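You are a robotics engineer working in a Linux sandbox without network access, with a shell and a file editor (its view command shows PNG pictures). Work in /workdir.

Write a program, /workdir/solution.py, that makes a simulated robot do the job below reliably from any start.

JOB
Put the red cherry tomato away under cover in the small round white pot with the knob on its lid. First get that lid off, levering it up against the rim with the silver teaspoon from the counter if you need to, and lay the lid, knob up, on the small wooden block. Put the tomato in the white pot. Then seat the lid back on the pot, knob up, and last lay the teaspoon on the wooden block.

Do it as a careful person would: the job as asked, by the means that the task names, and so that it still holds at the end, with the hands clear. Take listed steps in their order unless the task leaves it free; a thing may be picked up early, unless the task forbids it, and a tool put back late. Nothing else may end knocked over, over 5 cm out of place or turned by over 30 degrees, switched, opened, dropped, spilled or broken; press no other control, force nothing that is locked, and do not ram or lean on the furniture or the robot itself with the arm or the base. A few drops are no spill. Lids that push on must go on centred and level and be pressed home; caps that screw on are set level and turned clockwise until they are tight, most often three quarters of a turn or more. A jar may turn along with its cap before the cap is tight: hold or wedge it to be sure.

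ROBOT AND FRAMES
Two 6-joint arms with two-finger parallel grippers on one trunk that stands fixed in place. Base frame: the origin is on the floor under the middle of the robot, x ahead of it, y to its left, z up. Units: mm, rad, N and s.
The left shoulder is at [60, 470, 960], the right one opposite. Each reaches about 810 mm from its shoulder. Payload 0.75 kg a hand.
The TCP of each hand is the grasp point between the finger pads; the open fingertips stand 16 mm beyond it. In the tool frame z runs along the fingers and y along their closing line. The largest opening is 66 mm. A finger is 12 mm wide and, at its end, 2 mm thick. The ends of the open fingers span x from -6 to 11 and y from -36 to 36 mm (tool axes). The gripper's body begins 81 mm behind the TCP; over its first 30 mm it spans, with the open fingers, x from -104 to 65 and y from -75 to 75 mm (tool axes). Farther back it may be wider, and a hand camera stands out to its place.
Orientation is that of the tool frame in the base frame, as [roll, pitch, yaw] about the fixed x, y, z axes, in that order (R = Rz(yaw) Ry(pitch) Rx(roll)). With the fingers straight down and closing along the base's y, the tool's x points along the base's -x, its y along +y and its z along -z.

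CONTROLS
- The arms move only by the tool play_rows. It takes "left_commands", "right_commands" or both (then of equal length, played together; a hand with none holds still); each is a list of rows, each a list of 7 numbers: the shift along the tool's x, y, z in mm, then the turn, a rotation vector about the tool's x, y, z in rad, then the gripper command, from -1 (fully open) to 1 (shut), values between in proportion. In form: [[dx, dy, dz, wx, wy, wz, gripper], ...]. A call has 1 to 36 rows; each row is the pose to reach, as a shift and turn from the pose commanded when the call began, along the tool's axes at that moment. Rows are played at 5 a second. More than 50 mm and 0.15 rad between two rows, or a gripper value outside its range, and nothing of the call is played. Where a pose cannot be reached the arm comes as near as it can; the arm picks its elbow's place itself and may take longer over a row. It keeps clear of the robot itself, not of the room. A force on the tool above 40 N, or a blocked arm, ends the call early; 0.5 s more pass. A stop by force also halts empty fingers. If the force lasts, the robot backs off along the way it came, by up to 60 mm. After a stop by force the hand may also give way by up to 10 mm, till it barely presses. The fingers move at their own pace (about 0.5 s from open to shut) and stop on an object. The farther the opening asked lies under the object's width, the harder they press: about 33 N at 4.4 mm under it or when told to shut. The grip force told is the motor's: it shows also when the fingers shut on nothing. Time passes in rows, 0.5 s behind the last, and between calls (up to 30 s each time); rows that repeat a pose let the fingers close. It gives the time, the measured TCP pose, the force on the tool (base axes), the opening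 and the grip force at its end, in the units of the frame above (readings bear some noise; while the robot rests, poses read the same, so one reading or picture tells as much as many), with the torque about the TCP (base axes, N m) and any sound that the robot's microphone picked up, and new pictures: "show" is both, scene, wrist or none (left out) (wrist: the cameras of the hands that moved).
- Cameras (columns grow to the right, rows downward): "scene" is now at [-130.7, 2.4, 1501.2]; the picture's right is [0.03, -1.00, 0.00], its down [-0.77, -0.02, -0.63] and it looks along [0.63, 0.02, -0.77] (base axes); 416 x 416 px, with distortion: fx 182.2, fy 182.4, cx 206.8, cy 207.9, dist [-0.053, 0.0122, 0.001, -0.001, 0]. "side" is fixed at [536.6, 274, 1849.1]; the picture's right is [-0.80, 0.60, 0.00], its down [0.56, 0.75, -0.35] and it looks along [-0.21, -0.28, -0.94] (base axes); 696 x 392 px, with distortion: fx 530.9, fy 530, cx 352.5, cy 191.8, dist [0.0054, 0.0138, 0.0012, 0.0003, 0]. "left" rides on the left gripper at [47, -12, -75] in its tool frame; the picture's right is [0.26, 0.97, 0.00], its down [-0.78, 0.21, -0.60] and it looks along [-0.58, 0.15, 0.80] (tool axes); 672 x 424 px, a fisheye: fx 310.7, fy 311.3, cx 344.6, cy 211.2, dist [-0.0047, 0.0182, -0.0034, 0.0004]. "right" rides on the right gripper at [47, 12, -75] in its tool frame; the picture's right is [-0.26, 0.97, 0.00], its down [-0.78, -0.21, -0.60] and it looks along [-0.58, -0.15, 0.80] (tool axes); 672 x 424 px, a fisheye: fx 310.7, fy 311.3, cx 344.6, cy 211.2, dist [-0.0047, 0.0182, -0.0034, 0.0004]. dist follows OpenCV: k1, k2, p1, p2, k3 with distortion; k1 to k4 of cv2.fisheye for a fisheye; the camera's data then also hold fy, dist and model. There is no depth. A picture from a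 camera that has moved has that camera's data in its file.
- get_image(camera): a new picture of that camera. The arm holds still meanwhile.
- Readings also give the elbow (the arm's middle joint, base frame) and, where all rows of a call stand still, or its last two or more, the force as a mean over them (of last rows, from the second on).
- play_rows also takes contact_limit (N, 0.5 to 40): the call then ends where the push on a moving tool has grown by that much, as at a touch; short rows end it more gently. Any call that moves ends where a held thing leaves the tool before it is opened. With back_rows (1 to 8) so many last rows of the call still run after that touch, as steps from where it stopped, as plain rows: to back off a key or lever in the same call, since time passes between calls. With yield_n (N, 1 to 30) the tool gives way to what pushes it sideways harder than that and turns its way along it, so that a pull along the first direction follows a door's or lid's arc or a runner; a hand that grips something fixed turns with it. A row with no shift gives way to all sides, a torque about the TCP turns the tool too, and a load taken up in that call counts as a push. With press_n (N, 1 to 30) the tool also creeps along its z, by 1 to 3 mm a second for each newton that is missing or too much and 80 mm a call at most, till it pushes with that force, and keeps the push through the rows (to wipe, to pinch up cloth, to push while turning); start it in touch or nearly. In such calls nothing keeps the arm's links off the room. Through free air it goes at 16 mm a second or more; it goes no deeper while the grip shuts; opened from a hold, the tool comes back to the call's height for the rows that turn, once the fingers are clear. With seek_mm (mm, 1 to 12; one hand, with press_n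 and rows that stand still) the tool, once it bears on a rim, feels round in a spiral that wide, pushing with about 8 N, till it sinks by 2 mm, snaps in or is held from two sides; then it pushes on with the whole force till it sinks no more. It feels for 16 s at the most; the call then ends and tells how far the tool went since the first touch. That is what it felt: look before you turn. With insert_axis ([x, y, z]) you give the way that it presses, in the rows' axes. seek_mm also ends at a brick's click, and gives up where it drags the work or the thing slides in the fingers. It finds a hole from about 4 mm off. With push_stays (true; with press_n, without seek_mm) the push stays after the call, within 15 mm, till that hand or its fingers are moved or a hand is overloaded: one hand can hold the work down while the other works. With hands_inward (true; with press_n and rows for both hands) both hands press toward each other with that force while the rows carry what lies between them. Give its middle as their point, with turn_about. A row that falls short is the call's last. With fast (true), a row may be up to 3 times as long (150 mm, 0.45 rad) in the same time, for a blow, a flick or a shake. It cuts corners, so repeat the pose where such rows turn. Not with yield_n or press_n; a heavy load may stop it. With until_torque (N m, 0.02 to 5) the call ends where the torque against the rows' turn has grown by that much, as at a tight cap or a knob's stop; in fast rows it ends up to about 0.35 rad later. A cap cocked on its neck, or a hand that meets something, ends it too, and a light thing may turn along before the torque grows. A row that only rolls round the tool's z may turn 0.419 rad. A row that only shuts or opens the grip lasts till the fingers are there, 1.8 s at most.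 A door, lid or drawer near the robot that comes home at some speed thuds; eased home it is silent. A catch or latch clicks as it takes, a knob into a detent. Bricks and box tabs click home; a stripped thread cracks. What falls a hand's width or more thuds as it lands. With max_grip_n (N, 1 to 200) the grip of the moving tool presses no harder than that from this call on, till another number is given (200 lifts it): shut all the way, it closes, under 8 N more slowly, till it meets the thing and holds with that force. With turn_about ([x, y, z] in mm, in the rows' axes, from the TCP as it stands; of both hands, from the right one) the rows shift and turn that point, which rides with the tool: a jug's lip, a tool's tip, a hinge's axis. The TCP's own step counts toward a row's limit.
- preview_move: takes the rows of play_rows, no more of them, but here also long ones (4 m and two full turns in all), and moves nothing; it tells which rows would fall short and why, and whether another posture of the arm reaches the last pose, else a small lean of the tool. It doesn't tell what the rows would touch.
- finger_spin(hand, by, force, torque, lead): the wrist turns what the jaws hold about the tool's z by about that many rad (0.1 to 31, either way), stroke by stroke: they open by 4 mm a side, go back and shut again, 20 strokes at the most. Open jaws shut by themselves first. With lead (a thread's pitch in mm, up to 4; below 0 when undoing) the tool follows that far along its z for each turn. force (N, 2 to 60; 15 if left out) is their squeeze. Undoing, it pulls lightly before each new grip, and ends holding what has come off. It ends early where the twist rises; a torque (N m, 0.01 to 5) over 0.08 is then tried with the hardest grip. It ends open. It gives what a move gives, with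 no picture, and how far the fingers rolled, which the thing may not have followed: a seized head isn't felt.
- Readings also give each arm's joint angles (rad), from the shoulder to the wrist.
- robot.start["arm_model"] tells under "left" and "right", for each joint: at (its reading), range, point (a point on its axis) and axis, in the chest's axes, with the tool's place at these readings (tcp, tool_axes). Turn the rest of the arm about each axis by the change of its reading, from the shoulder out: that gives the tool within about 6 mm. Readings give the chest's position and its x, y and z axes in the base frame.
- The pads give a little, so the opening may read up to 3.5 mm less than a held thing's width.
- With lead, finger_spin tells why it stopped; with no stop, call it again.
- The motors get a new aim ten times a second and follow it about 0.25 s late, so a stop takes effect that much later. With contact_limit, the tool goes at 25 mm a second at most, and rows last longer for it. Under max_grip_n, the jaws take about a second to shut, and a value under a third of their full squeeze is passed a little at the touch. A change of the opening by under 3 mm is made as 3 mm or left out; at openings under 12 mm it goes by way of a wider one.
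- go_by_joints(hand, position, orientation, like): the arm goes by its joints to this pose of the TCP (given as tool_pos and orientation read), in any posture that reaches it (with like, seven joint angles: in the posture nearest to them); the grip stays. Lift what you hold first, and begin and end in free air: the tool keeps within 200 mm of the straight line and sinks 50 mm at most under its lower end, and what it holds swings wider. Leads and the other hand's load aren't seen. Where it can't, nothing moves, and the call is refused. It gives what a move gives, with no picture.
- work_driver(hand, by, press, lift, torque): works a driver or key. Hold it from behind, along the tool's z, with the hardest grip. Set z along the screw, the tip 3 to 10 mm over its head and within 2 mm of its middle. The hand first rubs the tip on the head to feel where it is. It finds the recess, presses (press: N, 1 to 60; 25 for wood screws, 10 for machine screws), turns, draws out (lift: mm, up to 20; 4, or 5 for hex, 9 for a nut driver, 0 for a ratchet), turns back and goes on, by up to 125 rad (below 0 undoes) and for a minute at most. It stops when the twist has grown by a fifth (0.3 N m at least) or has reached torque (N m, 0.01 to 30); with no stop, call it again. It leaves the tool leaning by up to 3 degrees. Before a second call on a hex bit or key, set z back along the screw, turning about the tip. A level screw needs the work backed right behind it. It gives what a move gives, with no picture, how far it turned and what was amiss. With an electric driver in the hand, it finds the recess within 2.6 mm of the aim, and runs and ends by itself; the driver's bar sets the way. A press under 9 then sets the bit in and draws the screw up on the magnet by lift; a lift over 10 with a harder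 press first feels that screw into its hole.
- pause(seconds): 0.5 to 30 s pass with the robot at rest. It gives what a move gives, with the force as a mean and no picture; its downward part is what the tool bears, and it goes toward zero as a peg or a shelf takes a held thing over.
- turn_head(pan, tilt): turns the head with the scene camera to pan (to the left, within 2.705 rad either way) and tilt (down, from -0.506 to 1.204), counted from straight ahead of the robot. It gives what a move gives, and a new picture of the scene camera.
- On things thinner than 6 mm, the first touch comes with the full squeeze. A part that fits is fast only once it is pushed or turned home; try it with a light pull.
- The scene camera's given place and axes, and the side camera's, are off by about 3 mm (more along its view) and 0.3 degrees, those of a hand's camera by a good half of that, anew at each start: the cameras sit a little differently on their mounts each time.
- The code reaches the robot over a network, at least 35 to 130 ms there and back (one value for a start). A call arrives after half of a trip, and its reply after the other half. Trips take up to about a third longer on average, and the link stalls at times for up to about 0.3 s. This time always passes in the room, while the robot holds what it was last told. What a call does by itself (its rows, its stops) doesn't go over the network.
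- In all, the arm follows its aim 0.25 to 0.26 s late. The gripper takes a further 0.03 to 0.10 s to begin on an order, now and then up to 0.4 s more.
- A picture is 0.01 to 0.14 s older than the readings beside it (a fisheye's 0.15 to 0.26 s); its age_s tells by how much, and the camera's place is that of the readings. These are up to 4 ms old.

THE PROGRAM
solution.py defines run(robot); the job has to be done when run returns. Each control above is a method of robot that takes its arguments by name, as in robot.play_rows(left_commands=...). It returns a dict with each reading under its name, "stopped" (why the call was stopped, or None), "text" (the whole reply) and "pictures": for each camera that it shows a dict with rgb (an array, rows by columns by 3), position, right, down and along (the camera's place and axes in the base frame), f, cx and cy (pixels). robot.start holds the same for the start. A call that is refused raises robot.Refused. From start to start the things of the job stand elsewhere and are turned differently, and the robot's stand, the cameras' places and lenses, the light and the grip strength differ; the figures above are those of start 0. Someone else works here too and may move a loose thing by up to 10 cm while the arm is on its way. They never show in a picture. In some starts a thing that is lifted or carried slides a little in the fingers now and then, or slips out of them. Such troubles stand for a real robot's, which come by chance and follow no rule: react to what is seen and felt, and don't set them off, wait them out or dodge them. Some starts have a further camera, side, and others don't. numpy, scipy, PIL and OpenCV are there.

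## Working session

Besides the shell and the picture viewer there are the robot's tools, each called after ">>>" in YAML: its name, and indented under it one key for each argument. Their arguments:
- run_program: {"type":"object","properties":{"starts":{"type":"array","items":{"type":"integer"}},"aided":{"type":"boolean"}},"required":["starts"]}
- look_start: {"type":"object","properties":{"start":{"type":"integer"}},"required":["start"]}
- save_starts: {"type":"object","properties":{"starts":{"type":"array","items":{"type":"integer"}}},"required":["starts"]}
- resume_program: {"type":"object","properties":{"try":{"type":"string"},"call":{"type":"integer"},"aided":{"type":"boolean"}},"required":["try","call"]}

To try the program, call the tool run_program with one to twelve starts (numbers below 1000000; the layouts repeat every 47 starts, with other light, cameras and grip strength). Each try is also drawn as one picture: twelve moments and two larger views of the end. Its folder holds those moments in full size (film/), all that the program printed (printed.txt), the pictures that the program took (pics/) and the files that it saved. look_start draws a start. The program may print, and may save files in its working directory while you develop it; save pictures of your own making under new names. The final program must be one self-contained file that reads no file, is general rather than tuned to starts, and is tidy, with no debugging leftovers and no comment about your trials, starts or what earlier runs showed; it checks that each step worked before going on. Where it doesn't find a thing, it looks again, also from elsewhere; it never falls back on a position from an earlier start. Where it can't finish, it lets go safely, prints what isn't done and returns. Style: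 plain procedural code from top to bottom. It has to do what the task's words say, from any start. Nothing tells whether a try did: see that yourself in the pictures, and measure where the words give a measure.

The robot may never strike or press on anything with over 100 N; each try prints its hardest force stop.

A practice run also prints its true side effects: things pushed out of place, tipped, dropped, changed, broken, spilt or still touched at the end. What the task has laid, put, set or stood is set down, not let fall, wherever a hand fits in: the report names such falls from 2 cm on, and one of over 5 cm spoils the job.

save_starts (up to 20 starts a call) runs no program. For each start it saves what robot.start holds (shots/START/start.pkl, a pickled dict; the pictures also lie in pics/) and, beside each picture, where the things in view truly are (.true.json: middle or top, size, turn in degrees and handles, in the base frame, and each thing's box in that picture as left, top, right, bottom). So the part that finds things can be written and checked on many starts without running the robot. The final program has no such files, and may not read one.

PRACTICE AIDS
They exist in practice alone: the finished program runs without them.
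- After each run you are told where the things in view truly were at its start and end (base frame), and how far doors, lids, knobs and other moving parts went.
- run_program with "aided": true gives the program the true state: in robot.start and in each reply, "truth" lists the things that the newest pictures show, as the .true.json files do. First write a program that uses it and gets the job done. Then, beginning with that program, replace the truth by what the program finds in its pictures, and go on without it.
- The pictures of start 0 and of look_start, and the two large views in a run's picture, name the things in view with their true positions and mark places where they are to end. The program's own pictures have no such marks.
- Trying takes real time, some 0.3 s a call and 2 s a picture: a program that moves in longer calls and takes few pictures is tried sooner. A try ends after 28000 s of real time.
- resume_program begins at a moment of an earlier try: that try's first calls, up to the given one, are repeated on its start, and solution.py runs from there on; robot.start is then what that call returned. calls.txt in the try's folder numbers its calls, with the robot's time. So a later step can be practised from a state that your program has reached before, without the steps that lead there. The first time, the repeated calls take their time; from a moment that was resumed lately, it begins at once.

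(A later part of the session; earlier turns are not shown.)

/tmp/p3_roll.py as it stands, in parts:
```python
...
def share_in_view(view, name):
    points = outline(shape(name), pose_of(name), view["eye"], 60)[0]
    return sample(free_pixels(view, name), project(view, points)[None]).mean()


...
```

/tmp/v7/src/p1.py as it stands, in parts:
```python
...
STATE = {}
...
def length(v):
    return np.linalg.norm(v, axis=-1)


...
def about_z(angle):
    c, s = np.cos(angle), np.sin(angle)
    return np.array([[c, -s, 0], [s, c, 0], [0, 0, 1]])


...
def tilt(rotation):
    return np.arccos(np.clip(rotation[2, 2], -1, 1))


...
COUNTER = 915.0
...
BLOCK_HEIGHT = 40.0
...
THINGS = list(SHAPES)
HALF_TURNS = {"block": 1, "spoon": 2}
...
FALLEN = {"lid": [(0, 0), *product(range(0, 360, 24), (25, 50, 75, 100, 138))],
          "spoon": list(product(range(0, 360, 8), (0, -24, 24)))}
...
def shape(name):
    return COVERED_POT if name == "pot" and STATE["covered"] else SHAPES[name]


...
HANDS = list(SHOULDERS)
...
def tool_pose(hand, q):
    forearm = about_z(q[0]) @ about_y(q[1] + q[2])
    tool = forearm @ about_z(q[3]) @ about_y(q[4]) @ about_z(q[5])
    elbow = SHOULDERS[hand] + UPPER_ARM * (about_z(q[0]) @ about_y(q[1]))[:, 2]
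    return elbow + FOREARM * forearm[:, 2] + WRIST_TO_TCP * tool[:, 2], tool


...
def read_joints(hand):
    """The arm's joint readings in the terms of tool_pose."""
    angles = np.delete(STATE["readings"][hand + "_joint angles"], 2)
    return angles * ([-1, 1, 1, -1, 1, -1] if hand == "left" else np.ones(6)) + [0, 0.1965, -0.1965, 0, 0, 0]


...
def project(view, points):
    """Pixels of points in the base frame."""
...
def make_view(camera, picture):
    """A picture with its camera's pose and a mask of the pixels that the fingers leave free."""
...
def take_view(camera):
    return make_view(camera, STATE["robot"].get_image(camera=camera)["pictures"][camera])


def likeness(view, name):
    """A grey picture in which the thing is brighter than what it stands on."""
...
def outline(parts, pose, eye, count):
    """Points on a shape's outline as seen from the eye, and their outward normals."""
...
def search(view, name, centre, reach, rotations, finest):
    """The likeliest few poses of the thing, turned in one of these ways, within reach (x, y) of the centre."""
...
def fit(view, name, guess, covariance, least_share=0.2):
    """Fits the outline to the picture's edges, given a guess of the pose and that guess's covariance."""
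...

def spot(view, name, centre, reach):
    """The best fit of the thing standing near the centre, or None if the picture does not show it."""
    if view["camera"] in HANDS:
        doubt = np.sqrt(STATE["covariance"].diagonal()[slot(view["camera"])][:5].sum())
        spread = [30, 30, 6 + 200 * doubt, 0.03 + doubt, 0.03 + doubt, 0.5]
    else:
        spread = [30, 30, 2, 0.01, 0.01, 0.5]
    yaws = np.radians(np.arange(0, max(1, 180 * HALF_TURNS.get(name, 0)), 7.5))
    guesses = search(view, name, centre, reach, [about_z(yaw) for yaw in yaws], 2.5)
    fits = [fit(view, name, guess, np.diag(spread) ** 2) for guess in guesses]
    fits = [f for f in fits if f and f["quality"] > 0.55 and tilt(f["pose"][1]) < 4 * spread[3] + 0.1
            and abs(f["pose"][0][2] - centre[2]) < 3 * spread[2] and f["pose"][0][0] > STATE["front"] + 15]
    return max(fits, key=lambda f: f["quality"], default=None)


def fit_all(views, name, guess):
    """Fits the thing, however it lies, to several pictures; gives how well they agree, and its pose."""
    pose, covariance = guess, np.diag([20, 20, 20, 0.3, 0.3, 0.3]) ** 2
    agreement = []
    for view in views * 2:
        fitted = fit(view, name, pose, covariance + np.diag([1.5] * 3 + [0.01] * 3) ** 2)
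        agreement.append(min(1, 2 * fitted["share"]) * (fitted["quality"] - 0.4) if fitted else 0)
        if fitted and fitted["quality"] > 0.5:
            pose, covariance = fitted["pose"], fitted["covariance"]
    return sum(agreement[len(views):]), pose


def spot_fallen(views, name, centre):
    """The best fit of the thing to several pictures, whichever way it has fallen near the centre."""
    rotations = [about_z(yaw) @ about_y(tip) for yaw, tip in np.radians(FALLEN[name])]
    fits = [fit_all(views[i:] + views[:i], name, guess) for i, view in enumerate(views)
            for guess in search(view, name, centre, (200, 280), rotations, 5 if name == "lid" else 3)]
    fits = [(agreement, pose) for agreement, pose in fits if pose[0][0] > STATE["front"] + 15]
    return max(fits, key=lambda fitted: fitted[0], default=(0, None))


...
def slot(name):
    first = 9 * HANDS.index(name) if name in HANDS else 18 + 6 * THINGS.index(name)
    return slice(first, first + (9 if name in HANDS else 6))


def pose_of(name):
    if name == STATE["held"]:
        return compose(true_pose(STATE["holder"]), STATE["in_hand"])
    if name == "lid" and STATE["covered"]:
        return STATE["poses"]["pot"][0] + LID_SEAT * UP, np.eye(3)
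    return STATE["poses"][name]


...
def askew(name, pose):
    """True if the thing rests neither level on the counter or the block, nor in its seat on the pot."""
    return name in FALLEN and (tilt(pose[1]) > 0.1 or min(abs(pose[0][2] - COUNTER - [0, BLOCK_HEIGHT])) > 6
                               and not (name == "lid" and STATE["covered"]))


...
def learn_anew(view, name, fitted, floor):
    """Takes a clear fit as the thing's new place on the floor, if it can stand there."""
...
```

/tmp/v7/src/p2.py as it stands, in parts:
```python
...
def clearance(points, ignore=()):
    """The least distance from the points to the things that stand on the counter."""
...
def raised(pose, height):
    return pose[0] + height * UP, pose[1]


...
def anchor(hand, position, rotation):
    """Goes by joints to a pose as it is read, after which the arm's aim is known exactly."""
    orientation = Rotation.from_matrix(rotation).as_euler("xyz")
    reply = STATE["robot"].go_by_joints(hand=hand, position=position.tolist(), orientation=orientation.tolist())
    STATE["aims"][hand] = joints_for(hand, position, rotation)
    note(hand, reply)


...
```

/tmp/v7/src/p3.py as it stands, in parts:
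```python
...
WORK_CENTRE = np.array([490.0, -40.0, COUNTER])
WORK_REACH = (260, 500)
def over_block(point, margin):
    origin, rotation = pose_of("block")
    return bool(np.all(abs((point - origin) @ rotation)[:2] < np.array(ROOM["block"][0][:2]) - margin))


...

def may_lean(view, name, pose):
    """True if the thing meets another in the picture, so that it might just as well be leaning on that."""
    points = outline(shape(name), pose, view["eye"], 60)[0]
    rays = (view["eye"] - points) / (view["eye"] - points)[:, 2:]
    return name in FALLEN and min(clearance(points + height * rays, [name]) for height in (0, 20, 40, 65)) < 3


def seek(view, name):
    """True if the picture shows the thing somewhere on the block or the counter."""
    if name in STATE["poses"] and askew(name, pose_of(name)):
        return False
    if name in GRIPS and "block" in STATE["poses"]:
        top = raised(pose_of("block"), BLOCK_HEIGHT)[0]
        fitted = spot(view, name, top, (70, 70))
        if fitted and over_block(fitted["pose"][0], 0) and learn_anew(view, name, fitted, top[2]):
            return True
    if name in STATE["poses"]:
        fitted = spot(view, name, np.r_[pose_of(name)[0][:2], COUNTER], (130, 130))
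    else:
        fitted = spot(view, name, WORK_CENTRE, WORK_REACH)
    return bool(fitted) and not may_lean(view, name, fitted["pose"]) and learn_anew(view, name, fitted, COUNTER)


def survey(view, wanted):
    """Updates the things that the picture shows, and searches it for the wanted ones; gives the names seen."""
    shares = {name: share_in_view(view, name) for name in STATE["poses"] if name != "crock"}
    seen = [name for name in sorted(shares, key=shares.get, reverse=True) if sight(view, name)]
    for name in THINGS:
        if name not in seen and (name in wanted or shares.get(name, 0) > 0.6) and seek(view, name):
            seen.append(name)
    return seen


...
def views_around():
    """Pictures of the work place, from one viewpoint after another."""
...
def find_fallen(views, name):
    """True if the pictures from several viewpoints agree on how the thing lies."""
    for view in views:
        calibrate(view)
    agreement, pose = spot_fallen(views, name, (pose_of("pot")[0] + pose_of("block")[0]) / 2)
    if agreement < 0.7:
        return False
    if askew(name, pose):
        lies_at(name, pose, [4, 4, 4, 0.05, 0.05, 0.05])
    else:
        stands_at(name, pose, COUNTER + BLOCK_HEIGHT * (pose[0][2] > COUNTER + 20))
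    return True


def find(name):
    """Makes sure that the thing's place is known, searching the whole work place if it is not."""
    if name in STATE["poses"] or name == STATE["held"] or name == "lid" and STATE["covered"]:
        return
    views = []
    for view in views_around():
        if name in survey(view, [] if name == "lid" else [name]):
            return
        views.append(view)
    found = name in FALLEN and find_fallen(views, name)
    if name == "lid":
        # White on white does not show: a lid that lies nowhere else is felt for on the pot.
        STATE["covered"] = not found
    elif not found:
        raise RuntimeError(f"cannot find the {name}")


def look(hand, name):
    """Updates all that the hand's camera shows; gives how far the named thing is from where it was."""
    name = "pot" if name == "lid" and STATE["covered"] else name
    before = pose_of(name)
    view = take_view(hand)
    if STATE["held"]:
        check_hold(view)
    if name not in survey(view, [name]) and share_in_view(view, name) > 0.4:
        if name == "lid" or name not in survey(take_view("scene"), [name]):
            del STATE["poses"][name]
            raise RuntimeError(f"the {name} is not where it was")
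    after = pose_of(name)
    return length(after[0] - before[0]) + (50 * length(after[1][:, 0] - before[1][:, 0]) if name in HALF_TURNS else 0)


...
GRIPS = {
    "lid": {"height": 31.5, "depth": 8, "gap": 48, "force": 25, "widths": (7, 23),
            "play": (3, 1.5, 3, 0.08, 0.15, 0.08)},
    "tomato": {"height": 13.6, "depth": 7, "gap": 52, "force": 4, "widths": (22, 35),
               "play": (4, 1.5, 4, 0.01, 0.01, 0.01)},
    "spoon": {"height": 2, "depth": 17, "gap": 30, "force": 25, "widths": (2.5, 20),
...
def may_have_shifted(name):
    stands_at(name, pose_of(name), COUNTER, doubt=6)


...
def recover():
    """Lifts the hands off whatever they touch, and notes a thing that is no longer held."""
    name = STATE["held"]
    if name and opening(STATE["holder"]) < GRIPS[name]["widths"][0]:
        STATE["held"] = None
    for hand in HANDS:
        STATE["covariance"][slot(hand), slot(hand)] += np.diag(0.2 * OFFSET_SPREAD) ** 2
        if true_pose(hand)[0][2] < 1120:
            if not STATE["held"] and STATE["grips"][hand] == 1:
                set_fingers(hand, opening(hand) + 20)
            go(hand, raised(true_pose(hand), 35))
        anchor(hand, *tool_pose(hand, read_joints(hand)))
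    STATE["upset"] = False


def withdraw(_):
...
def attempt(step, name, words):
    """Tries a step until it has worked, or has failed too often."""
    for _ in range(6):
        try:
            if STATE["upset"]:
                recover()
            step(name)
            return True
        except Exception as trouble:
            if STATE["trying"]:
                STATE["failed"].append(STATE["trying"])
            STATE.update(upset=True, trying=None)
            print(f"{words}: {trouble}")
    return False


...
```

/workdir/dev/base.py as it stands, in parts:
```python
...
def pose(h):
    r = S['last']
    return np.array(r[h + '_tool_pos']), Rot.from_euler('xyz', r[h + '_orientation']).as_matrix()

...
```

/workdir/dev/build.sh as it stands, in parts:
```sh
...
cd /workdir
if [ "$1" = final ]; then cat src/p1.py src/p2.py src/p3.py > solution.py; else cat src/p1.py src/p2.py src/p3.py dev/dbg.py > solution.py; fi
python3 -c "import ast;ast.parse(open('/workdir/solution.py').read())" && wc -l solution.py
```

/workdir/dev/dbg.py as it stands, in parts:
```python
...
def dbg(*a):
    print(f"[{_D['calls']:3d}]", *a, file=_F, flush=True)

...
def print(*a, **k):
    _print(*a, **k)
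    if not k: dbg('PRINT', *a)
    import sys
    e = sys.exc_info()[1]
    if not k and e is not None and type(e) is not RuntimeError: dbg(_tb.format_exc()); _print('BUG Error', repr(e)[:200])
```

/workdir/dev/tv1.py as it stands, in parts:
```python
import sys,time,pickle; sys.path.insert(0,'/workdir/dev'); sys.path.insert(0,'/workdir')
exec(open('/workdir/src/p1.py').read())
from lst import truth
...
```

```bash
cd /workdir; grep -n -B32 -A6 "PRINT" runs/024_start27/dbg.txt | cut -c1-190 | head -90
```

```text
18-[  8]   move left n5 to [ 521.5    9.3 1036.3] e [-0.9 -0.4 -1.8] dq [-2  3 -2  4  6 -3] s [ 1  1 -1 -1  1 -1] F [-17.  16.  -7.]
19-[  9] VIEW 3 left [ 520.6    8.9 1034.5] lean 45
20-[  9]    tomato q0.75 s1.00 at [ 503.2 -151.2  915. ] err [ 2.2  4.8 -0.5] 
21-[  9]    pot    q0.97 s0.68 at [542.8 -11.9 914.9] err [2.8 2.  0.4] 
22-[ 10]   move left n6 to [ 539.8   -8.9 1011.5] e [-0.7  0.3 -3.1] dq [-1  3  1  5  4 -2] s [ 1  1 -1 -1  1  1] F [-20.  19.  -6.]
23-[ 11]   move left n1 to [ 540.2   -9.1 1013.4] e [-1.1  0.4 -2.9] dq [-2  1  4  5  4 -3] s [ 1  1 -1 -1  1  1] F [-19.  19.  -7.]
24-[ 12]   fingers left 0 -> 18.5 f 22.1
25-[ 13]   move left n5 to [ 539.7   -9.7 1036. ] e [-0.3 -0.3 -5.2] dq [ 0  3 10 -3 -6  3] s [ 1  1 -1 -1  1  1] F [-22.  20.  -8.]
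26-[ 14] VIEW 4 left [ 539.4  -10.  1030.7] lean 44
27-[ 14]    HOLD lid q0.91 s0.43 grip pt [-0.1  0.5  8.8] up [-0.701 -0.002 -0.713] tilt 0.1 at [544.1 -14.  993. ] err [4.1 1.  0. ] w 18.5
28-[ 14] LINE_UP lid block
29-[ 15] VIEW 5 left [ 539.4  -10.  1030.7] lean 44
30-[ 16]   move left n10 to [ 587.4  149.2 1014.7] e [-0.9  0.2 -1.1] dq [-1  1 -1  1  7  1] s [ 1  1  1  1 -1 -1] F [ 3. -3.  6.]
31-[ 17] VIEW 6 left [ 586.6  149.4 1013.6] lean 44
32-[ 17]    HOLD lid q0.93 s0.79 grip pt [ 0.8 -0.4  9.3] up [-0.703 -0.002 -0.711] tilt 0.6 at [591.6 147.1 974.9] err [ 3.7  1.9 -0.1] tt1 w 18.5
33-[ 17]    pot    q0.88 s0.37 at [543.  -12.  914.9] err [3.  1.9 0.4] 
34-[ 17]    block  q0.81 s0.31 at [556.7 235.2 914.9] err [ 2.7  4.2 -0.1] -0deg 
35-[ 18]   move left n5 to [ 551.5  238.  1015.6] e [-1.  -0.8 -2.2] dq [-3  3 -1  7  6 -5] s [ 1 -1  1 -1 -1  1] F [ 16. -10.   2.]
36-[ 19] VIEW 7 left [ 550.5  237.1 1013.4] lean 44
37-[ 19]    HOLD lid q0.93 s0.77 grip pt [-0.5 -0.   8.3] up [-0.702 -0.001 -0.713] tilt 0.4 at [555.9 234.8 976.3] err [3.  1.7 0.3] w 18.5
38-[ 19]    pot    q0.81 s0.55 at [543.1 -11.4 915. ] err [3.1 2.6 0.5] 
39-[ 19] SET_DOWN
40-[ 19] TOUCH_DOWN left
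41-[ 20]   move left n5 to [551.  237.5 988. ] e [0.1 0.6 5. ] dq [  0  -8  -3   6   4 -10] s [ 1  1  1  1 -1 -1] F [0. 0. 8.]
42-[ 21]   fingers left 48 -> 48.5 f 0.1
43-[ 22]   move left n5 to [ 534.8  244.9 1010.7] e [ 0.5 -0.2 -0.3] dq [ 1  3 -4 -6  4  8] s [ 1 -1  1  1  1 -1] F [14. -7. -1.]
44-[ 23]   move left n4 to [ 462.5  277.3 1037.7] e [ 0.5  0.6 -0.1] dq [ 1  1  0  2 -1 -1] s [-1 -1  1  1  1 -1] F [12. -6.  0.]
45-[ 24] VIEW 8 left [ 463.1  277.8 1037.6] lean 45
46-[ 24]    pot    q0.97 s1.00 at [543.3 -11.6 915. ] err [3.3 2.4 0.5] 
47-[ 24]    tomato q0.66 s0.97 at [ 504.  -151.6  915.1] err [ 3.   4.4 -0.4] 
48-[ 24]    block  q0.93 s0.56 at [559.2 232.7 914.9] err [ 5.2  1.7 -0.1] 0deg 
49-[ 24]    spoon  q0.56 s0.24 at [453.8 -80.  915. ] err [3.8 4.  0.5] 0deg REJECTED
50:[ 24] PRINT laying the lid on the block: the lid is not where it was
51-[ 24] RECOVER
52-[ 25]   move left n6 to [ 464.2  277.7 1073.8] e [-0.2 -0.5 -1.2] dq [-2  3 -1  3  4 -2] s [-1 -1 -1 -1  1  1] F [  2.  -0. -10.]
53-[ 27] VIEWS_AROUND
54-[ 28]   move left n15 to [ 290.   451.2 1155. ] e [-0.4  0.1  0.8] dq [ 4 -5  1 -4 -4 -1] s [ 1 -1 -1 -1  1  1] F [ 1. -3. -8.]
55-[ 30] VIEW 9 scene
56-[ 30]    pot    q1.00 s1.00 at [543.5 -11.3 915.1] err [3.5 2.7 0.6] 
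```

```bash
cd /workdir; grep -n -B22 -A3 "PRINT" runs/024_start29/dbg.txt | cut -c1-190 | head -70; cat dev/sheet.py
```

```text
81-[ 41]    HOLD tomato q0.48 s0.41 grip pt [ 5.  -0.8  3.1] up [-0.577 -0.007 -0.817] tilt 6.5 at [ 534.5  -31.7 1003.7] err [-5.6 -2.8  2.1] tt6 w 27.8
82-[ 41]    lid    q0.78 s1.00 at [483.  135.3 955.2] err [3.  0.2 0.2] 
83-[ 41]    pot    q0.93 s0.50 at [541.7 -25.9 914.8] err [ 1.7 -0.9  0.3] 
84-[ 41]    block  q0.80 s0.46 at [485.1 136.4 914.9] err [ 3.1  1.5 -0.1] -0deg 
85-[ 42]   move right n9 to [551.8 -16.7 975.1] e [-0.6  0.4  0.9] dq [  2   3 -12  -4  16   6] s [ 1  1 -1 -1 -1  1] F [-15. -16.   0.]
86-[ 43]   fingers right 35 -> 34.6 f 0.0
87-[ 44]   move right n9 to [ 534.6  -32.6 1023.1] e [-1.9  1.1 -3.2] dq [ 4  1  7 -2 -3  4] s [ 1 -1  1 -1  1  1] F [13. 14. -1.]
88-[ 45] VIEW 15 right [ 532.7  -31.4 1019.9] lean 42
89-[ 46]   move right n18 to [ 583.5  -51.5 1085.6] e [-0.3  0.7 -2.8] dq [ 1  4 -1  2  3  1] s [-1  1 -1  1  1  1] F [-9. -8. -3.]
90-[ 47] VIEW 16 right [ 583.2  -50.7 1082.8] lean 50
91-[ 47]    pot    q1.00 s1.00 at [540.7 -24.6 915. ] err [-0.4  0.4  0.5] 
92-[ 48] VIEW 17 right [ 583.2  -51.  1082.8] lean 50
93-[ 48] IN POT True
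94-[ 48] PICK_UP lid pot
95-[ 48] CHOOSE lid pot 1.78 left lean 50 world 50 pad [ 0.  0. 31.] q [-0.67  0.36  1.63 -0.    0.27  0.  ]
96-[ 49]   move right n21 to [ 290.  -451.2 1155. ] e [1.3 0.3 0.2] dq [ 1  5 -5 -1  1  0] s [-1 -1  1 -1  1 -1] F [8. 1. 2.]
97-[ 51]   fingers left 48 -> 48.4 f 0.0
98-[ 52]   move left n18 to [ 400.5  200.5 1029.3] e [-1.9  0.3  2.7] dq [-4 -9  1  9  6 -9] s [-1  1  1 -1 -1  1] F [-1.  0.  6.]
99-[ 53] VIEW 18 left [ 398.6  200.8 1032. ] lean 50
100-[ 53]    spoon  q0.84 s1.00 at [ 435.  -142.7  915.1] err [-2.   2.3  0.6] -0deg 
101-[ 53]    block  q0.82 s0.41 at [485.2 136.  914.8] err [ 3.2  1.1 -0.2] -1deg 
102-[ 53]    pot    q0.81 s0.46 at [540.4 -24.8 915. ] err [-0.7  0.2  0.5] 
103:[ 53] PRINT seating the lid on the pot: the lid is not where it was
104-[ 53] RECOVER
105-[ 54]   move left n6 to [ 398.8  200.8 1067.1] e [-0.6 -0.8 -2.6] dq [  0   4   1 -11   3  15] s [-1 -1 -1 -1  1  1] F [ 1. -3. -8.]
106-[ 56] VIEWS_AROUND
import sys,pickle,cv2,numpy as np
# usage: sheet.py run out ncols scale [ids]
run,out,nc,sc=sys.argv[1],sys.argv[2],int(sys.argv[3]),float(sys.argv[4])
ims=[]
def one(run,i,D):
    v=D['views'][i]; im=cv2.imdecode(v['png'],1)[:,:,::-1].copy()
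    k=min(672/im.shape[1],424/im.shape[0])*sc
    im=cv2.resize(im,None,fx=k,fy=k,interpolation=cv2.INTER_AREA if k<1 else cv2.INTER_CUBIC)
    for n,px,ok in v['fits']:
        for p in px:
            if np.all(abs(p)<5000): cv2.circle(im,tuple(((p+.5)*k-.5).round().astype(int).tolist()),0 if sc<1.2 else 1,(0,255,0) if ok else (255,0,255),-1)
    c=np.zeros((int(424*sc)+1,int(672*sc)+1,3),np.uint8); c[:im.shape[0],:im.shape[1]]=im
    cv2.putText(c,f"{run[:14]} {i} {v['camera'][0]}",(4,14),0,.45,(0,255,255)); return c
if run=='-':
    for a in sys.argv[5:]:
        r,ids=a.split(':'); D=pickle.load(open(f'/workdir/runs/{r}/log.pkl','rb'))
        ims+=[one(r,int(i),D) for i in ids.split(',')]
else:
    D=pickle.load(open(f'/workdir/runs/{run}/log.pkl','rb'))
    ims=[one(run,i,D) for i in ([int(a) for a in sys.argv[5:]] or range(len(D['views'])))]
while len(ims)%nc: ims.append(0*ims[0])
cv2.imwrite(out,np.vstack([np.hstack(ims[i:i+nc]) for i in range(0,len(ims),nc)]))
```

```bash
cd /workdir; python3 dev/sheet.py - /tmp/a.png 2 1.0 024_start27:8 024_start29:18 024_start20:32,38
```

```text
(no output)
```

View /tmp/a.png

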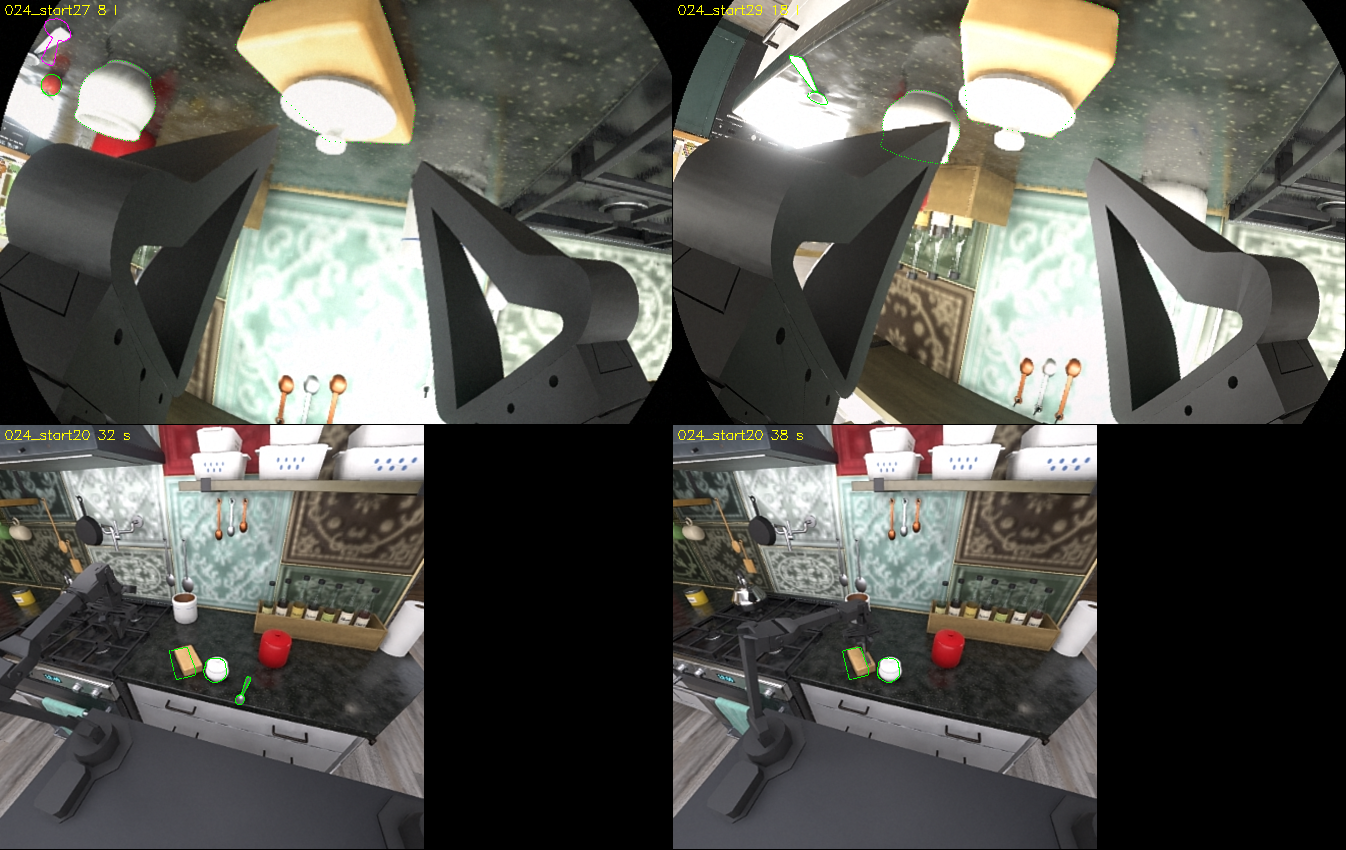

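```bash
cd /workdir; cat dev/spoonq.py | head -40; cat > dev/replay.py <<'E'
import sys,pickle,types,copy,cv2,numpy as np
np.set_printoptions(suppress=True,linewidth=200,precision=2)
G=types.ModuleType('g'); exec(''.join(open(f'/workdir/src/{p}.py').read() for p in ('p1','p2','p3')),G.__dict__)
NM={'pot':'sugar bowl','block':'spoon rest block','tomato':'cherry tomato','spoon':'teaspoon','crock':'salt crock','lid':'sugar bowl lid'}
_c={}
def log(run):
    if run not in _c:
        _c.clear(); _c[run]=pickle.load(open(f'/workdir/runs/{run}/log.pkl','rb'))
    return _c[run]
def load(run,i):
    v=log(run)['views'][i]
    G.STATE.clear(); G.STATE.update(front=0,least_bend=.42,failed=[]); G.STATE.update(copy.deepcopy(v['state']))
    view=G.make_view(v['camera'],{**v['pic'],'rgb':cv2.imdecode(v['png'],1)})
    return view,v['truth']
def terr(T,name,pose):
    t=T[NM[name]]
    return pose[0]+pose[1]@[0,0,t['size'][2]/2 if name!='spoon' else 3.5]-t['centre']
E
cat > /tmp/t.py <<'E'
import sys; sys.path.insert(0,'/workdir/dev')
from replay import *
for run,i in (('024_start27',8),('024_start29',18)):
    view,T=load(run,i); name='lid'
    c=G.pose_of(name)[0]; print(run,c,terr(T,name,G.pose_of(name)))
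    doubt = np.sqrt(G.STATE["covariance"].diagonal()[G.slot(view["camera"])][:5].sum())
    spread = [30, 30, 6 + 200 * doubt, 0.03 + doubt, 0.03 + doubt, 0.5]; print(np.array(spread))
    for g in G.search(view,name,c,(20,20),[np.eye(3)],2.5)+[G.pose_of(name)]:
        f=G.fit(view,name,g,np.diag(spread)**2)
        print(' ',terr(T,name,g),f and (terr(T,name,f['pose']),round(f['quality'],2),round(f['share'],2),G.tilt(f['pose'][1]).round(3)))
    cv2.imwrite(f'/tmp/l{i}.png',np.clip(G.likeness(view,name),0,255).astype(np.uint8)[:220,200:480])
for run,i in (('024_start20',32),('024_start20',38)):
    view,T=load(run,i); name='block'
    c=G.pose_of(name)[0]; print(run,c,terr(T,name,G.pose_of(name)),np.sqrt(G.STATE['covariance'].diagonal()[G.slot(name)]))
    f=G.spot(view,name,c,(20,20)); print(f and (terr(T,name,f['pose']),f['quality'],f['share'],np.sqrt(f['covariance'].diagonal())))
E
python3 /tmp/t.py
```

```text
import pickle, glob, sys, types, numpy as np, cv2
G=types.ModuleType('g'); exec(''.join(open(f'/workdir/src/{p}.py').read() for p in ('p1','p2','p3')),G.__dict__); S=G.STATE
old=G.likeness
def lin(k,t=None):
    def f(view,name):
        if name!='spoon': return old(view,name)
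        r,g,b=np.moveaxis(view['colour'],2,0)
        return (r+g+b)/3-k*((g-b) if t is None else np.maximum(0,g-b-t))
    return f
V={'now':old,'1.5':lin(1.5),'2':lin(2),'2.5':lin(2.5),'3':lin(3),'2.5/0':lin(2.5,0),'3/5':lin(3,5),'4/10':lin(4,10)}
res={}
for d in sorted(glob.glob('/workdir/runs/01[18]_start*')+glob.glob('/workdir/runs/02[34]_start*')):
    try: D=pickle.load(open(d+'/log.pkl','rb'))
    except Exception: continue
    nf=0
    for i,v in enumerate(D['views']):
        t=v['truth'].get('teaspoon'); st=D['views'][min(i+1,len(D['views'])-1)]['state']
        if not t or 8<t.get('tilt',0)<172: continue
        S.clear(); S.update(front=0,least_bend=.42); S.update(v['state']); S['offsets']=st['offsets']
        view=G.make_view(v['camera'],{**v['pic'],'rgb':cv2.imdecode(v['png'],1)})
        pose=(np.array(t['centre'])-[0,0,3.5],G.about_z(np.radians(t['yaw'])))
        held=S['held']=='spoon'
        if 'block' in S['poses'] and nf<2 and not S['held'] and G.length(pose[0]-S['poses']['block'][0])>150 and G.length(view['eye']-S['poses']['block'][0])>300 and G.share_in_view(view,'block')>.9:
            row=[]; nf+=1
            for n,f in V.items():
                G.likeness=f; r=G.spot(view,'spoon',S['poses']['block'][0]+[0,0,40],(70,70))
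                row.append(r['quality'] if r and G.over_block(r['pose'][0],0) else 0)
            res.setdefault('FALSE',[]).append(row)
        if held: pose=G.pose_of('spoon')
        elif 'spoon' in S['poses'] and G.length(S['poses']['spoon'][0]-pose[0])<15 and 'spoon' in st['poses'] and G.length(st['poses']['spoon'][0]-pose[0])<15: pose=st['poses']['spoon']
        if v['camera']!='scene' and G.length(pose[0]-view['eye'])>260: continue
        kind=('held' if held else 'block' if pose[0][2]>940 else 'counter')+' '+('scene' if v['camera']=='scene' else 'hand')
        if held: kind+=' over' if G.length((pose[0]-S['poses']['block'][0])[:2])<70 else ''
        row=[]
        for n,f in V.items():
            G.likeness=f; r=G.fit(view,'spoon',pose,np.diag([6,6,4,.03,.03,.1])**2,least_share=.4)
            row.append(r['quality'] if r else np.nan)
        if not np.isnan(row).any(): res.setdefault(kind,[]).append(row)
print(list(V))
for k,r in sorted(res.items()):
024_start27 [556.9  235.43 955.  ] [3.9  2.43 0.  ]
[30.   30.    9.99  0.05  0.05  0.5 ]
  [ 1.4  -0.07  0.  ] (array([ 5.22,  1.25, -1.37]), np.float64(0.54), np.float64(1.0), np.float64(0.016))
  [3.9  2.43 0.  ] (array([ 5.5 ,  1.19, -1.47]), np.float64(0.52), np.float64(1.0), np.float64(0.015))
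024_start29 [483.02 135.21 955.18] [3.03 0.13 0.18]
[30.   30.    9.84  0.05  0.05  0.5 ]
  [5.52 0.21 0.18] (array([ 5.51, -1.15, -0.86]), np.float64(0.54), np.float64(1.0), np.float64(0.036))
  [3.03 0.13 0.18] (array([ 5.31, -1.02, -0.77]), np.float64(0.56), np.float64(1.0), np.float64(0.038))
024_start20 [422.79 305.09 914.57] [-16.18  18.05  -0.43] [1.09 1.42 0.34 0.   0.   0.01]
(array([ 7.51, -1.51, -0.46]), np.float64(0.9931034482758622), np.float64(0.9142857142857143), array([4.21, 3.4 , 1.99, 0.01, 0.01, 0.06]))
024_start20 [423.54 304.37 914.59] [-15.42  17.31  -0.41] [1.   1.26 0.33 0.   0.   0.01]
(array([ 8.16, -1.37, -0.44]), np.float64(0.9063681893527229), np.float64(0.8357142857142857), array([4.74, 3.79, 1.99, 0.01, 0.01, 0.06]))
```

```bash
cd /workdir; cat > /tmp/t.py <<'E'
import sys; sys.path.insert(0,'/workdir/dev')
from replay import *
ims=[]
for run,i in (('024_start27',8),('024_start29',18)):
    view,T=load(run,i); name='lid'
    spread = [30, 30, 10, 0.05, 0.05, 0.5]
    f=G.fit(view,name,G.pose_of(name),np.diag(spread)**2)
    pts=G.outline(G.shape(name),f['pose'],view['eye'],140)[0]; px=G.project(view,pts)
    x0,y0=(px.mean(0)-[80,55]).astype(int)
    row=[]
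    for im in (view['colour'][:,:,::-1],np.repeat(G.likeness(view,name)[:,:,None],3,2)):
        c=cv2.resize(np.clip(im[y0:y0+110,x0:x0+160],0,255).astype(np.uint8),None,fx=4,fy=4,interpolation=cv2.INTER_CUBIC)
        for p in px: cv2.circle(c,tuple(((p-[x0,y0]+.5)*4).astype(int).tolist()),1,(0,0,255),-1)
        row.append(c)
    ims.append(np.hstack(row))
cv2.imwrite('/tmp/a.png',np.vstack(ims))
E
python3 /tmp/t.py
```

```text
(no output)
```

View /tmp/a.png

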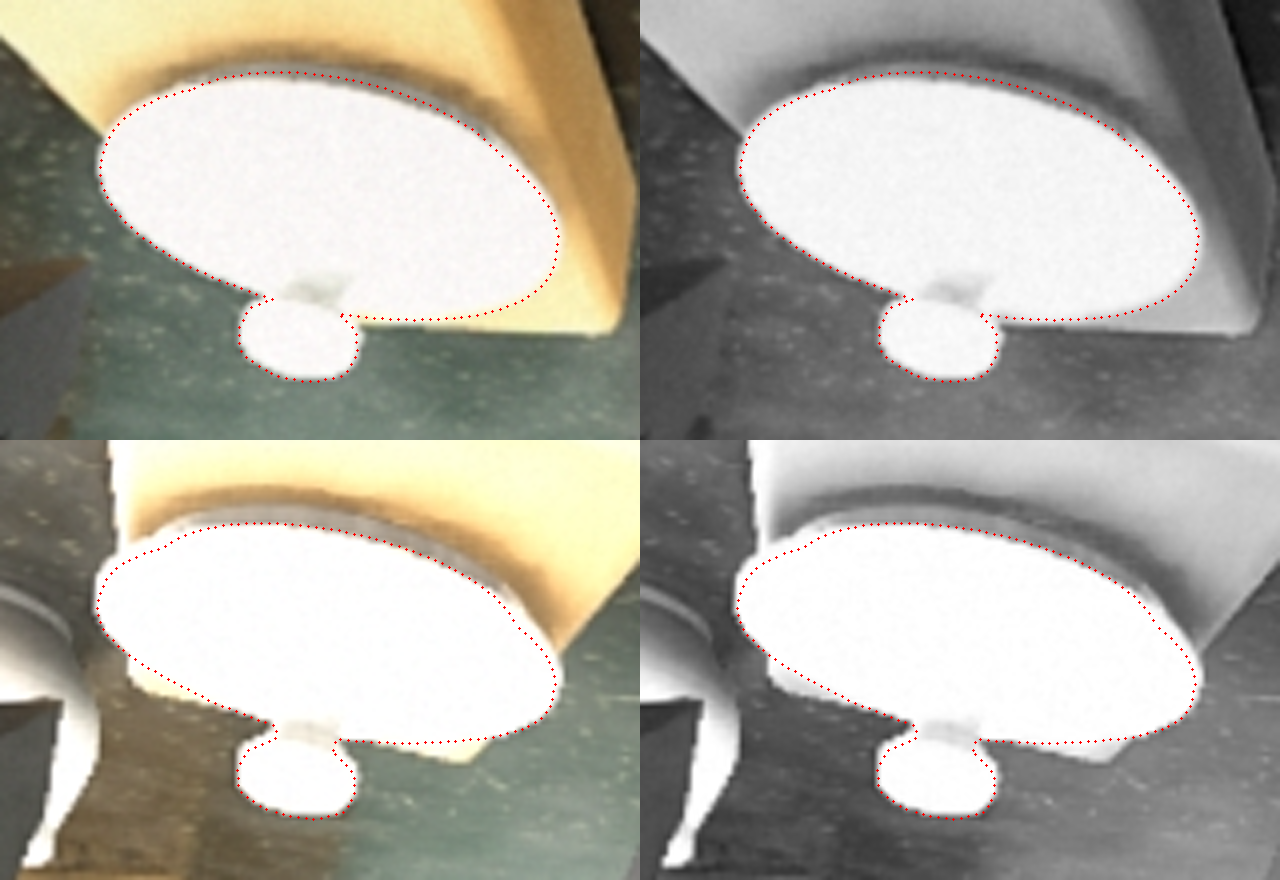

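```bash
cd /workdir; cat > /tmp/t.py <<'E'
import re,glob,collections
C=collections.Counter(); S=collections.defaultdict(list)
for d in sorted(glob.glob('runs/01[1-8]_start*')+glob.glob('runs/02[34]_start*')):
    try: L=open(d+'/dbg.txt').read().split('\n')
    except: continue
    for i,l in enumerate(L):
        m=re.search(r'LINE_UP (\w+) (\w+)',l)
        if not m: continue
        views=[]
        for k in L[i+1:]:
            if re.search(r'\] [A-Z_]{5,}',k): break
            if 'VIEW' in k: views.append([k])
            elif views: views[-1].append(k)
        for j,v in enumerate(views[1:3]):
            g=[k for k in v if re.search(r'\]    '+m[2]+' ',k)]
            st='none' if not g else 'rej' if 'REJ' in g[-1] else 'ok'
            C[m[1],m[2],j,st]+=1
            if st=='ok': S[m[1],m[2],j].append(float(re.search(r' s([\d.]+)',g[-1])[1]))
            if j==0 and st!='ok': print(d,m[1],m[2],st,v[0][:60])
import numpy as np
for k in sorted(C): print(k,C[k],np.percentile(S[k[:3]],[0,10,50]).round(2) if k[3]=='ok' else '')
E
python3 /tmp/t.py | tail -50
```

```text
runs/014_start103 tomato pot none [120] VIEW 42 right [ 481.    53.3 1021.2] lean 50
runs/014_start104 tomato pot none [ 84] VIEW 28 right [ 556.7   -9.7 1021.2] lean 53
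runs/014_start95 tomato pot none [ 78] VIEW 27 right [ 529.9   21.7 1022. ] lean 53
runs/014_start99 tomato pot none [ 76] VIEW 27 right [ 457.8   82.5 1019.8] lean 53
runs/017_start15 lid pot none [ 64] VIEW 25 left [ 484.3  210.7 1029.2] lean 5
runs/017_start95 lid pot none [ 63] VIEW 23 left [ 546.8  203.1 1032.1] lean 51
runs/018_start145 tomato pot none [ 61] VIEW 20 right [ 477.6   82.3 1022.3] lean 54
runs/018_start147 lid block none [ 16] VIEW 5 left [ 558.   202.8 1011.6] lean 30
runs/024_start20 spoon block rej [102] VIEW 37 left [446.4 276.7 992.4] lean 0
runs/024_start20 spoon block rej [125] VIEW 45 left [444.8 288.6 995. ] lean 1
runs/024_start21 tomato pot none [ 37] VIEW 13 right [ 434.5   94.  1024.7] lean 54
runs/024_start29 lid block none [ 17] VIEW 6 left [ 504.4  174.7 1013.8] lean 50
('lid', 'block', 0, 'none') 2 
('lid', 'block', 0, 'ok') 40 [0.23 0.26 0.42]
('lid', 'block', 1, 'none') 13 
('lid', 'block', 1, 'ok') 26 [0.21 0.26 0.42]
('lid', 'pot', 0, 'none') 2 
('lid', 'pot', 0, 'ok') 114 [0.29 0.58 0.76]
('lid', 'pot', 1, 'none') 98 
('lid', 'pot', 1, 'ok') 17 [0.21 0.22 0.23]
('spoon', 'block', 0, 'ok') 56 [0.22 0.33 0.42]
('spoon', 'block', 0, 'rej') 2 
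('spoon', 'block', 1, 'ok') 51 [0.28 0.31 0.33]
('spoon', 'block', 1, 'rej') 1 
('tomato', 'pot', 0, 'none') 6 
('tomato', 'pot', 0, 'ok') 34 [0.47 0.48 0.64]
('tomato', 'pot', 1, 'none') 2 
('tomato', 'pot', 1, 'ok') 30 [0.46 0.48 0.51]
```

```bash
cd /workdir; cat > /tmp/t2.py <<'E'
import sys,glob; sys.path.insert(0,'/workdir/dev')
from replay import *
tr,fa=[],[]
for d in sorted(glob.glob('runs/011_start*')+glob.glob('runs/018_start*')+glob.glob('runs/024_start*')):
    run=d[5:]; nf=0
    for i,v in enumerate(log(run)['views']):
        st=v['state']; t=v['truth'].get('sugar bowl lid')
        if v['camera']=='scene' or 'block' not in st['poses'] or not t: continue
        view,T=load(run,i); b=G.pose_of('block')
        if G.length(view['eye']-b[0])>330: continue
        doubt = np.sqrt(G.STATE["covariance"].diagonal()[G.slot(view["camera"])][:5].sum())
        spread = [30, 30, 6 + 200 * doubt, 0.03 + doubt, 0.03 + doubt, 0.5]
        on='lid' in st['poses'] and not st['covered'] and G.length(terr(T,'lid',G.pose_of('lid')))<12
        if on: c=G.pose_of('lid')[0]
        elif G.length((np.array(t['centre'])-b[0])[:2])>120 and nf<4 and st['held']!='lid': c=b[0]+[0,0,40]; G.STATE['covered']=False; G.STATE['poses']['lid']=(c,np.eye(3))
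        else: continue
        if G.share_in_view(view,'lid')<.4: continue
        nf+=not on
        fs=[G.fit(view,'lid',g,np.diag(spread)**2) for g in G.search(view,'lid',c,(20,20),[np.eye(3)],2.5)]
        fs=[f for f in fs if f and G.tilt(f['pose'][1])<4*spread[3]+.1 and abs(f['pose'][0][2]-c[2])<3*spread[2]]
        (tr if on else fa).append((round(max([f['quality'] for f in fs],default=0),2),run,i))
print(len(tr),sorted(tr)[:14]); print(len(fa),sorted(fa)[-12:])
E
time python3 /tmp/t2.py | sed 's/np.float64//g'
```

```text
136 [((0.39), '024_start22', 13), ((0.54), '024_start27', 8), ((0.54), '024_start29', 18), ((0.57), '011_start19', 15), ((0.59), '024_start29', 8), ((0.61), '024_start26', 8), ((0.61), '024_start27', 36), ((0.63), '024_start26', 18), ((0.66), '011_start5', 13), ((0.67), '024_start29', 30), ((0.69), '018_start143', 21), ((0.71), '018_start143', 20), ((0.72), '011_start2', 13), ((0.74), '018_start141', 22)]
98 [((0.32), '011_start5', 30), ((0.32), '018_start143', 44), ((0.32), '024_start28', 46), ((0.33), '011_start15', 2), ((0.33), '011_start5', 26), ((0.33), '018_start141', 41), ((0.33), '018_start147', 38), ((0.33), '018_start156', 33), ((0.33), '024_start28', 47), ((0.37), '018_start147', 37), ((0.4), '024_start23', 36), ((0.46), '011_start8', 1)]
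real	0m16.158s
user	0m15.694s
sys	0m0.536s
```

```bash
cd /workdir; cat > /tmp/t2.py <<'E'
import sys,glob; sys.path.insert(0,'/workdir/dev')
from replay import *
rng=np.random.default_rng(0); R=[]
for d in sorted(glob.glob('runs/011_start*')+glob.glob('runs/024_start*')):
    run=d[5:]
    for i,v in enumerate(log(run)['views']):
        st=v['state']
        if v['camera']=='scene' or 'block' not in st['poses'] or not st['held'] in('lid','spoon'): continue
        view,T=load(run,i); b=G.pose_of('block')
        if G.length(view['eye']-b[0])>300 or G.length(terr(T,'block',b))>10: continue
        s=G.share_in_view(view,'block')
        if s>.45: continue
        f=G.spot(view,'block',b[0]+np.r_[rng.uniform(-60,60,2),0],(130,130))
        if f and f['quality']>.65: R.append((round(float(f['share']),2),round(float(f['quality']),2),round(float(s),2),int(G.length((f['pose'][0]-b[0])[:2])),int(np.degrees(np.arccos(min(1,abs(f['pose'][1][:,0]@b[1][:,0])))))))
        else: R.append((0,0,round(float(s),2),0,0))
print(len(R),sum(r[0]==0 for r in R)); print(sorted(r for r in R if r[0] and (r[3]>10 or r[4]>8)))
print(np.histogram([r[0] for r in R if r[0] and r[3]<=10 and r[4]<=8],np.arange(.2,.6,.05)))
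E
time python3 /tmp/t2.py | sed 's/np.float64//g'
```

```text
243 139
[(0.21, 0.79, 0.18, 46, 89), (0.21, 0.79, 0.18, 46, 89), (0.22, 0.79, 0.18, 47, 89), (0.24, 0.81, 0.2, 48, 89), (0.25, 0.82, 0.22, 49, 89), (0.26, 0.78, 0.23, 42, 89), (0.26, 0.78, 0.23, 42, 89), (0.28, 0.84, 0.25, 46, 89), (0.29, 0.85, 0.27, 47, 89), (0.31, 0.84, 0.32, 42, 89), (0.31, 0.86, 0.3, 46, 0), (0.31, 0.86, 0.32, 43, 0), (0.32, 0.86, 0.28, 45, 89), (0.32, 0.86, 0.28, 45, 89), (0.33, 0.82, 0.35, 44, 0), (0.33, 0.87, 0.31, 41, 0), (0.33, 0.87, 0.33, 46, 0), (0.34, 0.87, 0.32, 37, 0), (0.34, 0.87, 0.33, 34, 0), (0.34, 0.87, 0.33, 39, 0), (0.36, 0.88, 0.32, 39, 0)]
(array([14, 16, 23, 13, 15,  2,  0]), array([0.2 , 0.25, 0.3 , 0.35, 0.4 , 0.45, 0.5 , 0.55]))
real	2m0.361s
user	1m59.858s
sys	0m0.256s
```

```bash
cd /workdir; mkdir -p old/src_024 && cp src/*.py old/src_024/; python3 - <<'E'
import re
p=open('src/p1.py').read()
old=p[p.index('def spot(view, name, centre, reach):'):p.index('def fit_all(')]
new='''def least_quality(view, name, centre):
    """How well an outline must match: the lid's shaded foot blurs it, and from afar a block's edge mimics a spoon."""
    if name == "spoon" and centre[2] > COUNTER + 20 and length(centre - view["eye"]) > 300:
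        return 0.86
    return 0.45 if name == "lid" else 0.55


def spot(view, name, centre, reach):
    """The best fit of the thing standing near the centre, or None if the picture does not show it."""
    if view["camera"] in HANDS:
        doubt = np.sqrt(STATE["covariance"].diagonal()[slot(view["camera"])][:5].sum())
        spread = [30, 30, 6 + 200 * doubt, 0.03 + doubt, 0.03 + doubt, 0.5]
    else:
        spread = [30, 30, 2, 0.01, 0.01, 0.5]
    yaws = np.radians(np.arange(0, max(1, 180 * HALF_TURNS.get(name, 0)), 7.5))
    guesses = search(view, name, centre, reach, [about_z(yaw) for yaw in yaws], 2.5)
    fits = [fit(view, name, guess, np.diag(spread) ** 2) for guess in guesses]
    fits = [f for f in fits if f and f["quality"] > least_quality(view, name, centre)
            and tilt(f["pose"][1]) < 4 * spread[3] + 0.1 and abs(f["pose"][0][2] - centre[2]) < 3 * spread[2]
            and f["pose"][0][0] > STATE["front"] + 15]
    return max(fits, key=lambda f: f["quality"], default=None)


'''
p=p.replace(old,new).replace("centre, (200, 280), rotations","centre, (200, 340), rotations")
open('src/p1.py','w').write(p)

p=open('src/p3.py').read()
old=p[p.index('def may_lean('):p.index('def survey(')]
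new='''def may_lean(view, name, pose):
    """True if the thing meets the block in the picture, so that it might just as well be leaning on that."""
    points = outline(shape(name), pose, view["eye"], 60)[0]
    rays = (view["eye"] - points) / (view["eye"] - points)[:, 2:]
    others = set(THINGS) - {"block"}
    return name in FALLEN and min(clearance(points + height * rays, others) for height in (0, 20, 40)) < 3


def seek(view, name):
    """True if the picture shows the thing somewhere on the counter or the block."""
    if name not in STATE["poses"]:
        fitted = spot(view, name, WORK_CENTRE, WORK_REACH)
    elif askew(name, pose_of(name)):
        return False
    else:
        fitted = spot(view, name, np.r_[pose_of(name)[0][:2], COUNTER], (130, 130))
    found = [(fitted, COUNTER)] if fitted and not may_lean(view, name, fitted["pose"]) else []
    if name in GRIPS and "block" in STATE["poses"]:
        top = raised(pose_of("block"), BLOCK_HEIGHT)[0]
        fitted = spot(view, name, top, (70, 70))
        if fitted and over_block(fitted["pose"][0], 0):
            found.append((fitted, top[2]))
    return any(learn_anew(view, name, *place) for place in sorted(found, key=lambda place: -place[0]["quality"]))


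'''
p=p.replace(old,new)
p=p.replace('''spot_fallen(views, name, (pose_of("pot")[0] + pose_of("block")[0]) / 2)''','''spot_fallen(views, name, pose_of("pot")[0])''')
old=p[p.index('    views = []\n    for view in views_around'):p.index('    found = name in FALLEN and find_fallen')]
new='''    # One picture can mislead about a lid that has fallen, or about a spoon that has been missed twice.
    tricky = name == "lid" or name == "spoon" and sum(failed[0] == name for failed in STATE["failed"]) > 1
    views = []
    for view in views_around():
        if name in survey(view, [] if tricky else [name]):
            return
        views.append(view)
'''
p=p.replace(old,new)
old=p[p.index('    if name not in survey(view, [name]) and share_in_view'):p.index('    after = pose_of(name)\n')]
new='''    if name not in survey(view, [name]):
        in_plain_view = share_in_view(view, name) > 0.4
        ask_head = name == "block" or in_plain_view and name != "lid"
        if not (ask_head and name in survey(take_view("scene"), [name])) and in_plain_view:
            del STATE["poses"][name]
            raise RuntimeError(f"the {name} is not where it was")
'''
p=p.replace(old,new)
p=p.replace('''        anchor(hand, *tool_pose(hand, read_joints(hand)))
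    STATE["upset"] = False''','''        anchor(hand, *tool_pose(hand, read_joints(hand)))
    if "block" in STATE["poses"]:
        may_have_shifted("block")
    STATE["upset"] = False''')
p=p.replace('''    for _ in range(6):
        try:''','''    for _ in range(8):
        try:''')
open('src/p3.py','w').write(p)
E
cat > dev/falsespoon.py <<'E'
import sys,glob; sys.path.insert(0,'/workdir/dev')
from replay import *
n=0
for d in sorted(glob.glob(sys.argv[1])):
    run=d.split('/')[-1]; k=0
    for i,v in enumerate(log(run)['views']):
        st=v['state']; t=v['truth'].get('teaspoon')
        if 'block' not in st['poses'] or st['held'] or not t: continue
        if v['camera']!='scene' and i%3: continue
        view,T=load(run,i)
        if G.share_in_view(view,'block')<.5 or G.length((G.pose_of('block')[0]-t['centre'])[:2])<130: continue
        top=G.pose_of('block')[0]+[0,0,40]; G.least_quality=lambda *a:.55
        f=G.spot(view,'spoon',top,(70,70)); n+=1
        if f and G.over_block(f['pose'][0],0) and f['share']>=.45 and f['quality']>.62: print(run[4:],i,v['camera'][0],int(G.length(view['eye']-top)),round(f['quality'],2),end=' | ')
print(n)
E
time python3 dev/falsespoon.py 'runs/024_start*'
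```

```text
start20 29 s 835 0.68 | start20 31 s 835 0.71 | start25 33 s 886 0.64 | 54
real	0m22.797s
user	0m22.716s
sys	0m0.220s
```

```bash
cd /workdir; sed -i "s/st=v\['state'\]; t=/V=log(run)['views']; st=v['state']\n        if i==0 and len(V)>1: st['poses']=V[1]['state']['poses']\n        t=/; s/\[:2\])<130/[:2])<95/; s/and i%3/and i%2/" dev/falsespoon.py; (python3 dev/falsespoon.py 'runs/024_start*' > /tmp/o1 2>&1 & python3 dev/falsespoon.py 'runs/01[18]_start*' > /tmp/o2 2>&1; wait); cat /tmp/o1 /tmp/o2
```

```text
start20 29 s 835 0.68 | start20 31 s 835 0.71 | start24 40 r 613 0.75 | start24 68 r 612 0.71 | start24 104 r 613 0.73 | start25 33 s 886 0.64 | start26 28 r 494 0.65 | start27 46 r 504 0.84 | 78
start11 0 s 887 0.65 | start13 0 s 844 0.76 | start15 62 r 555 0.69 | start19 0 s 793 0.76 | start56 0 s 848 0.89 | start8 0 s 896 0.66 | start145 0 s 838 0.65 | start153 42 s 811 0.66 | 82
```

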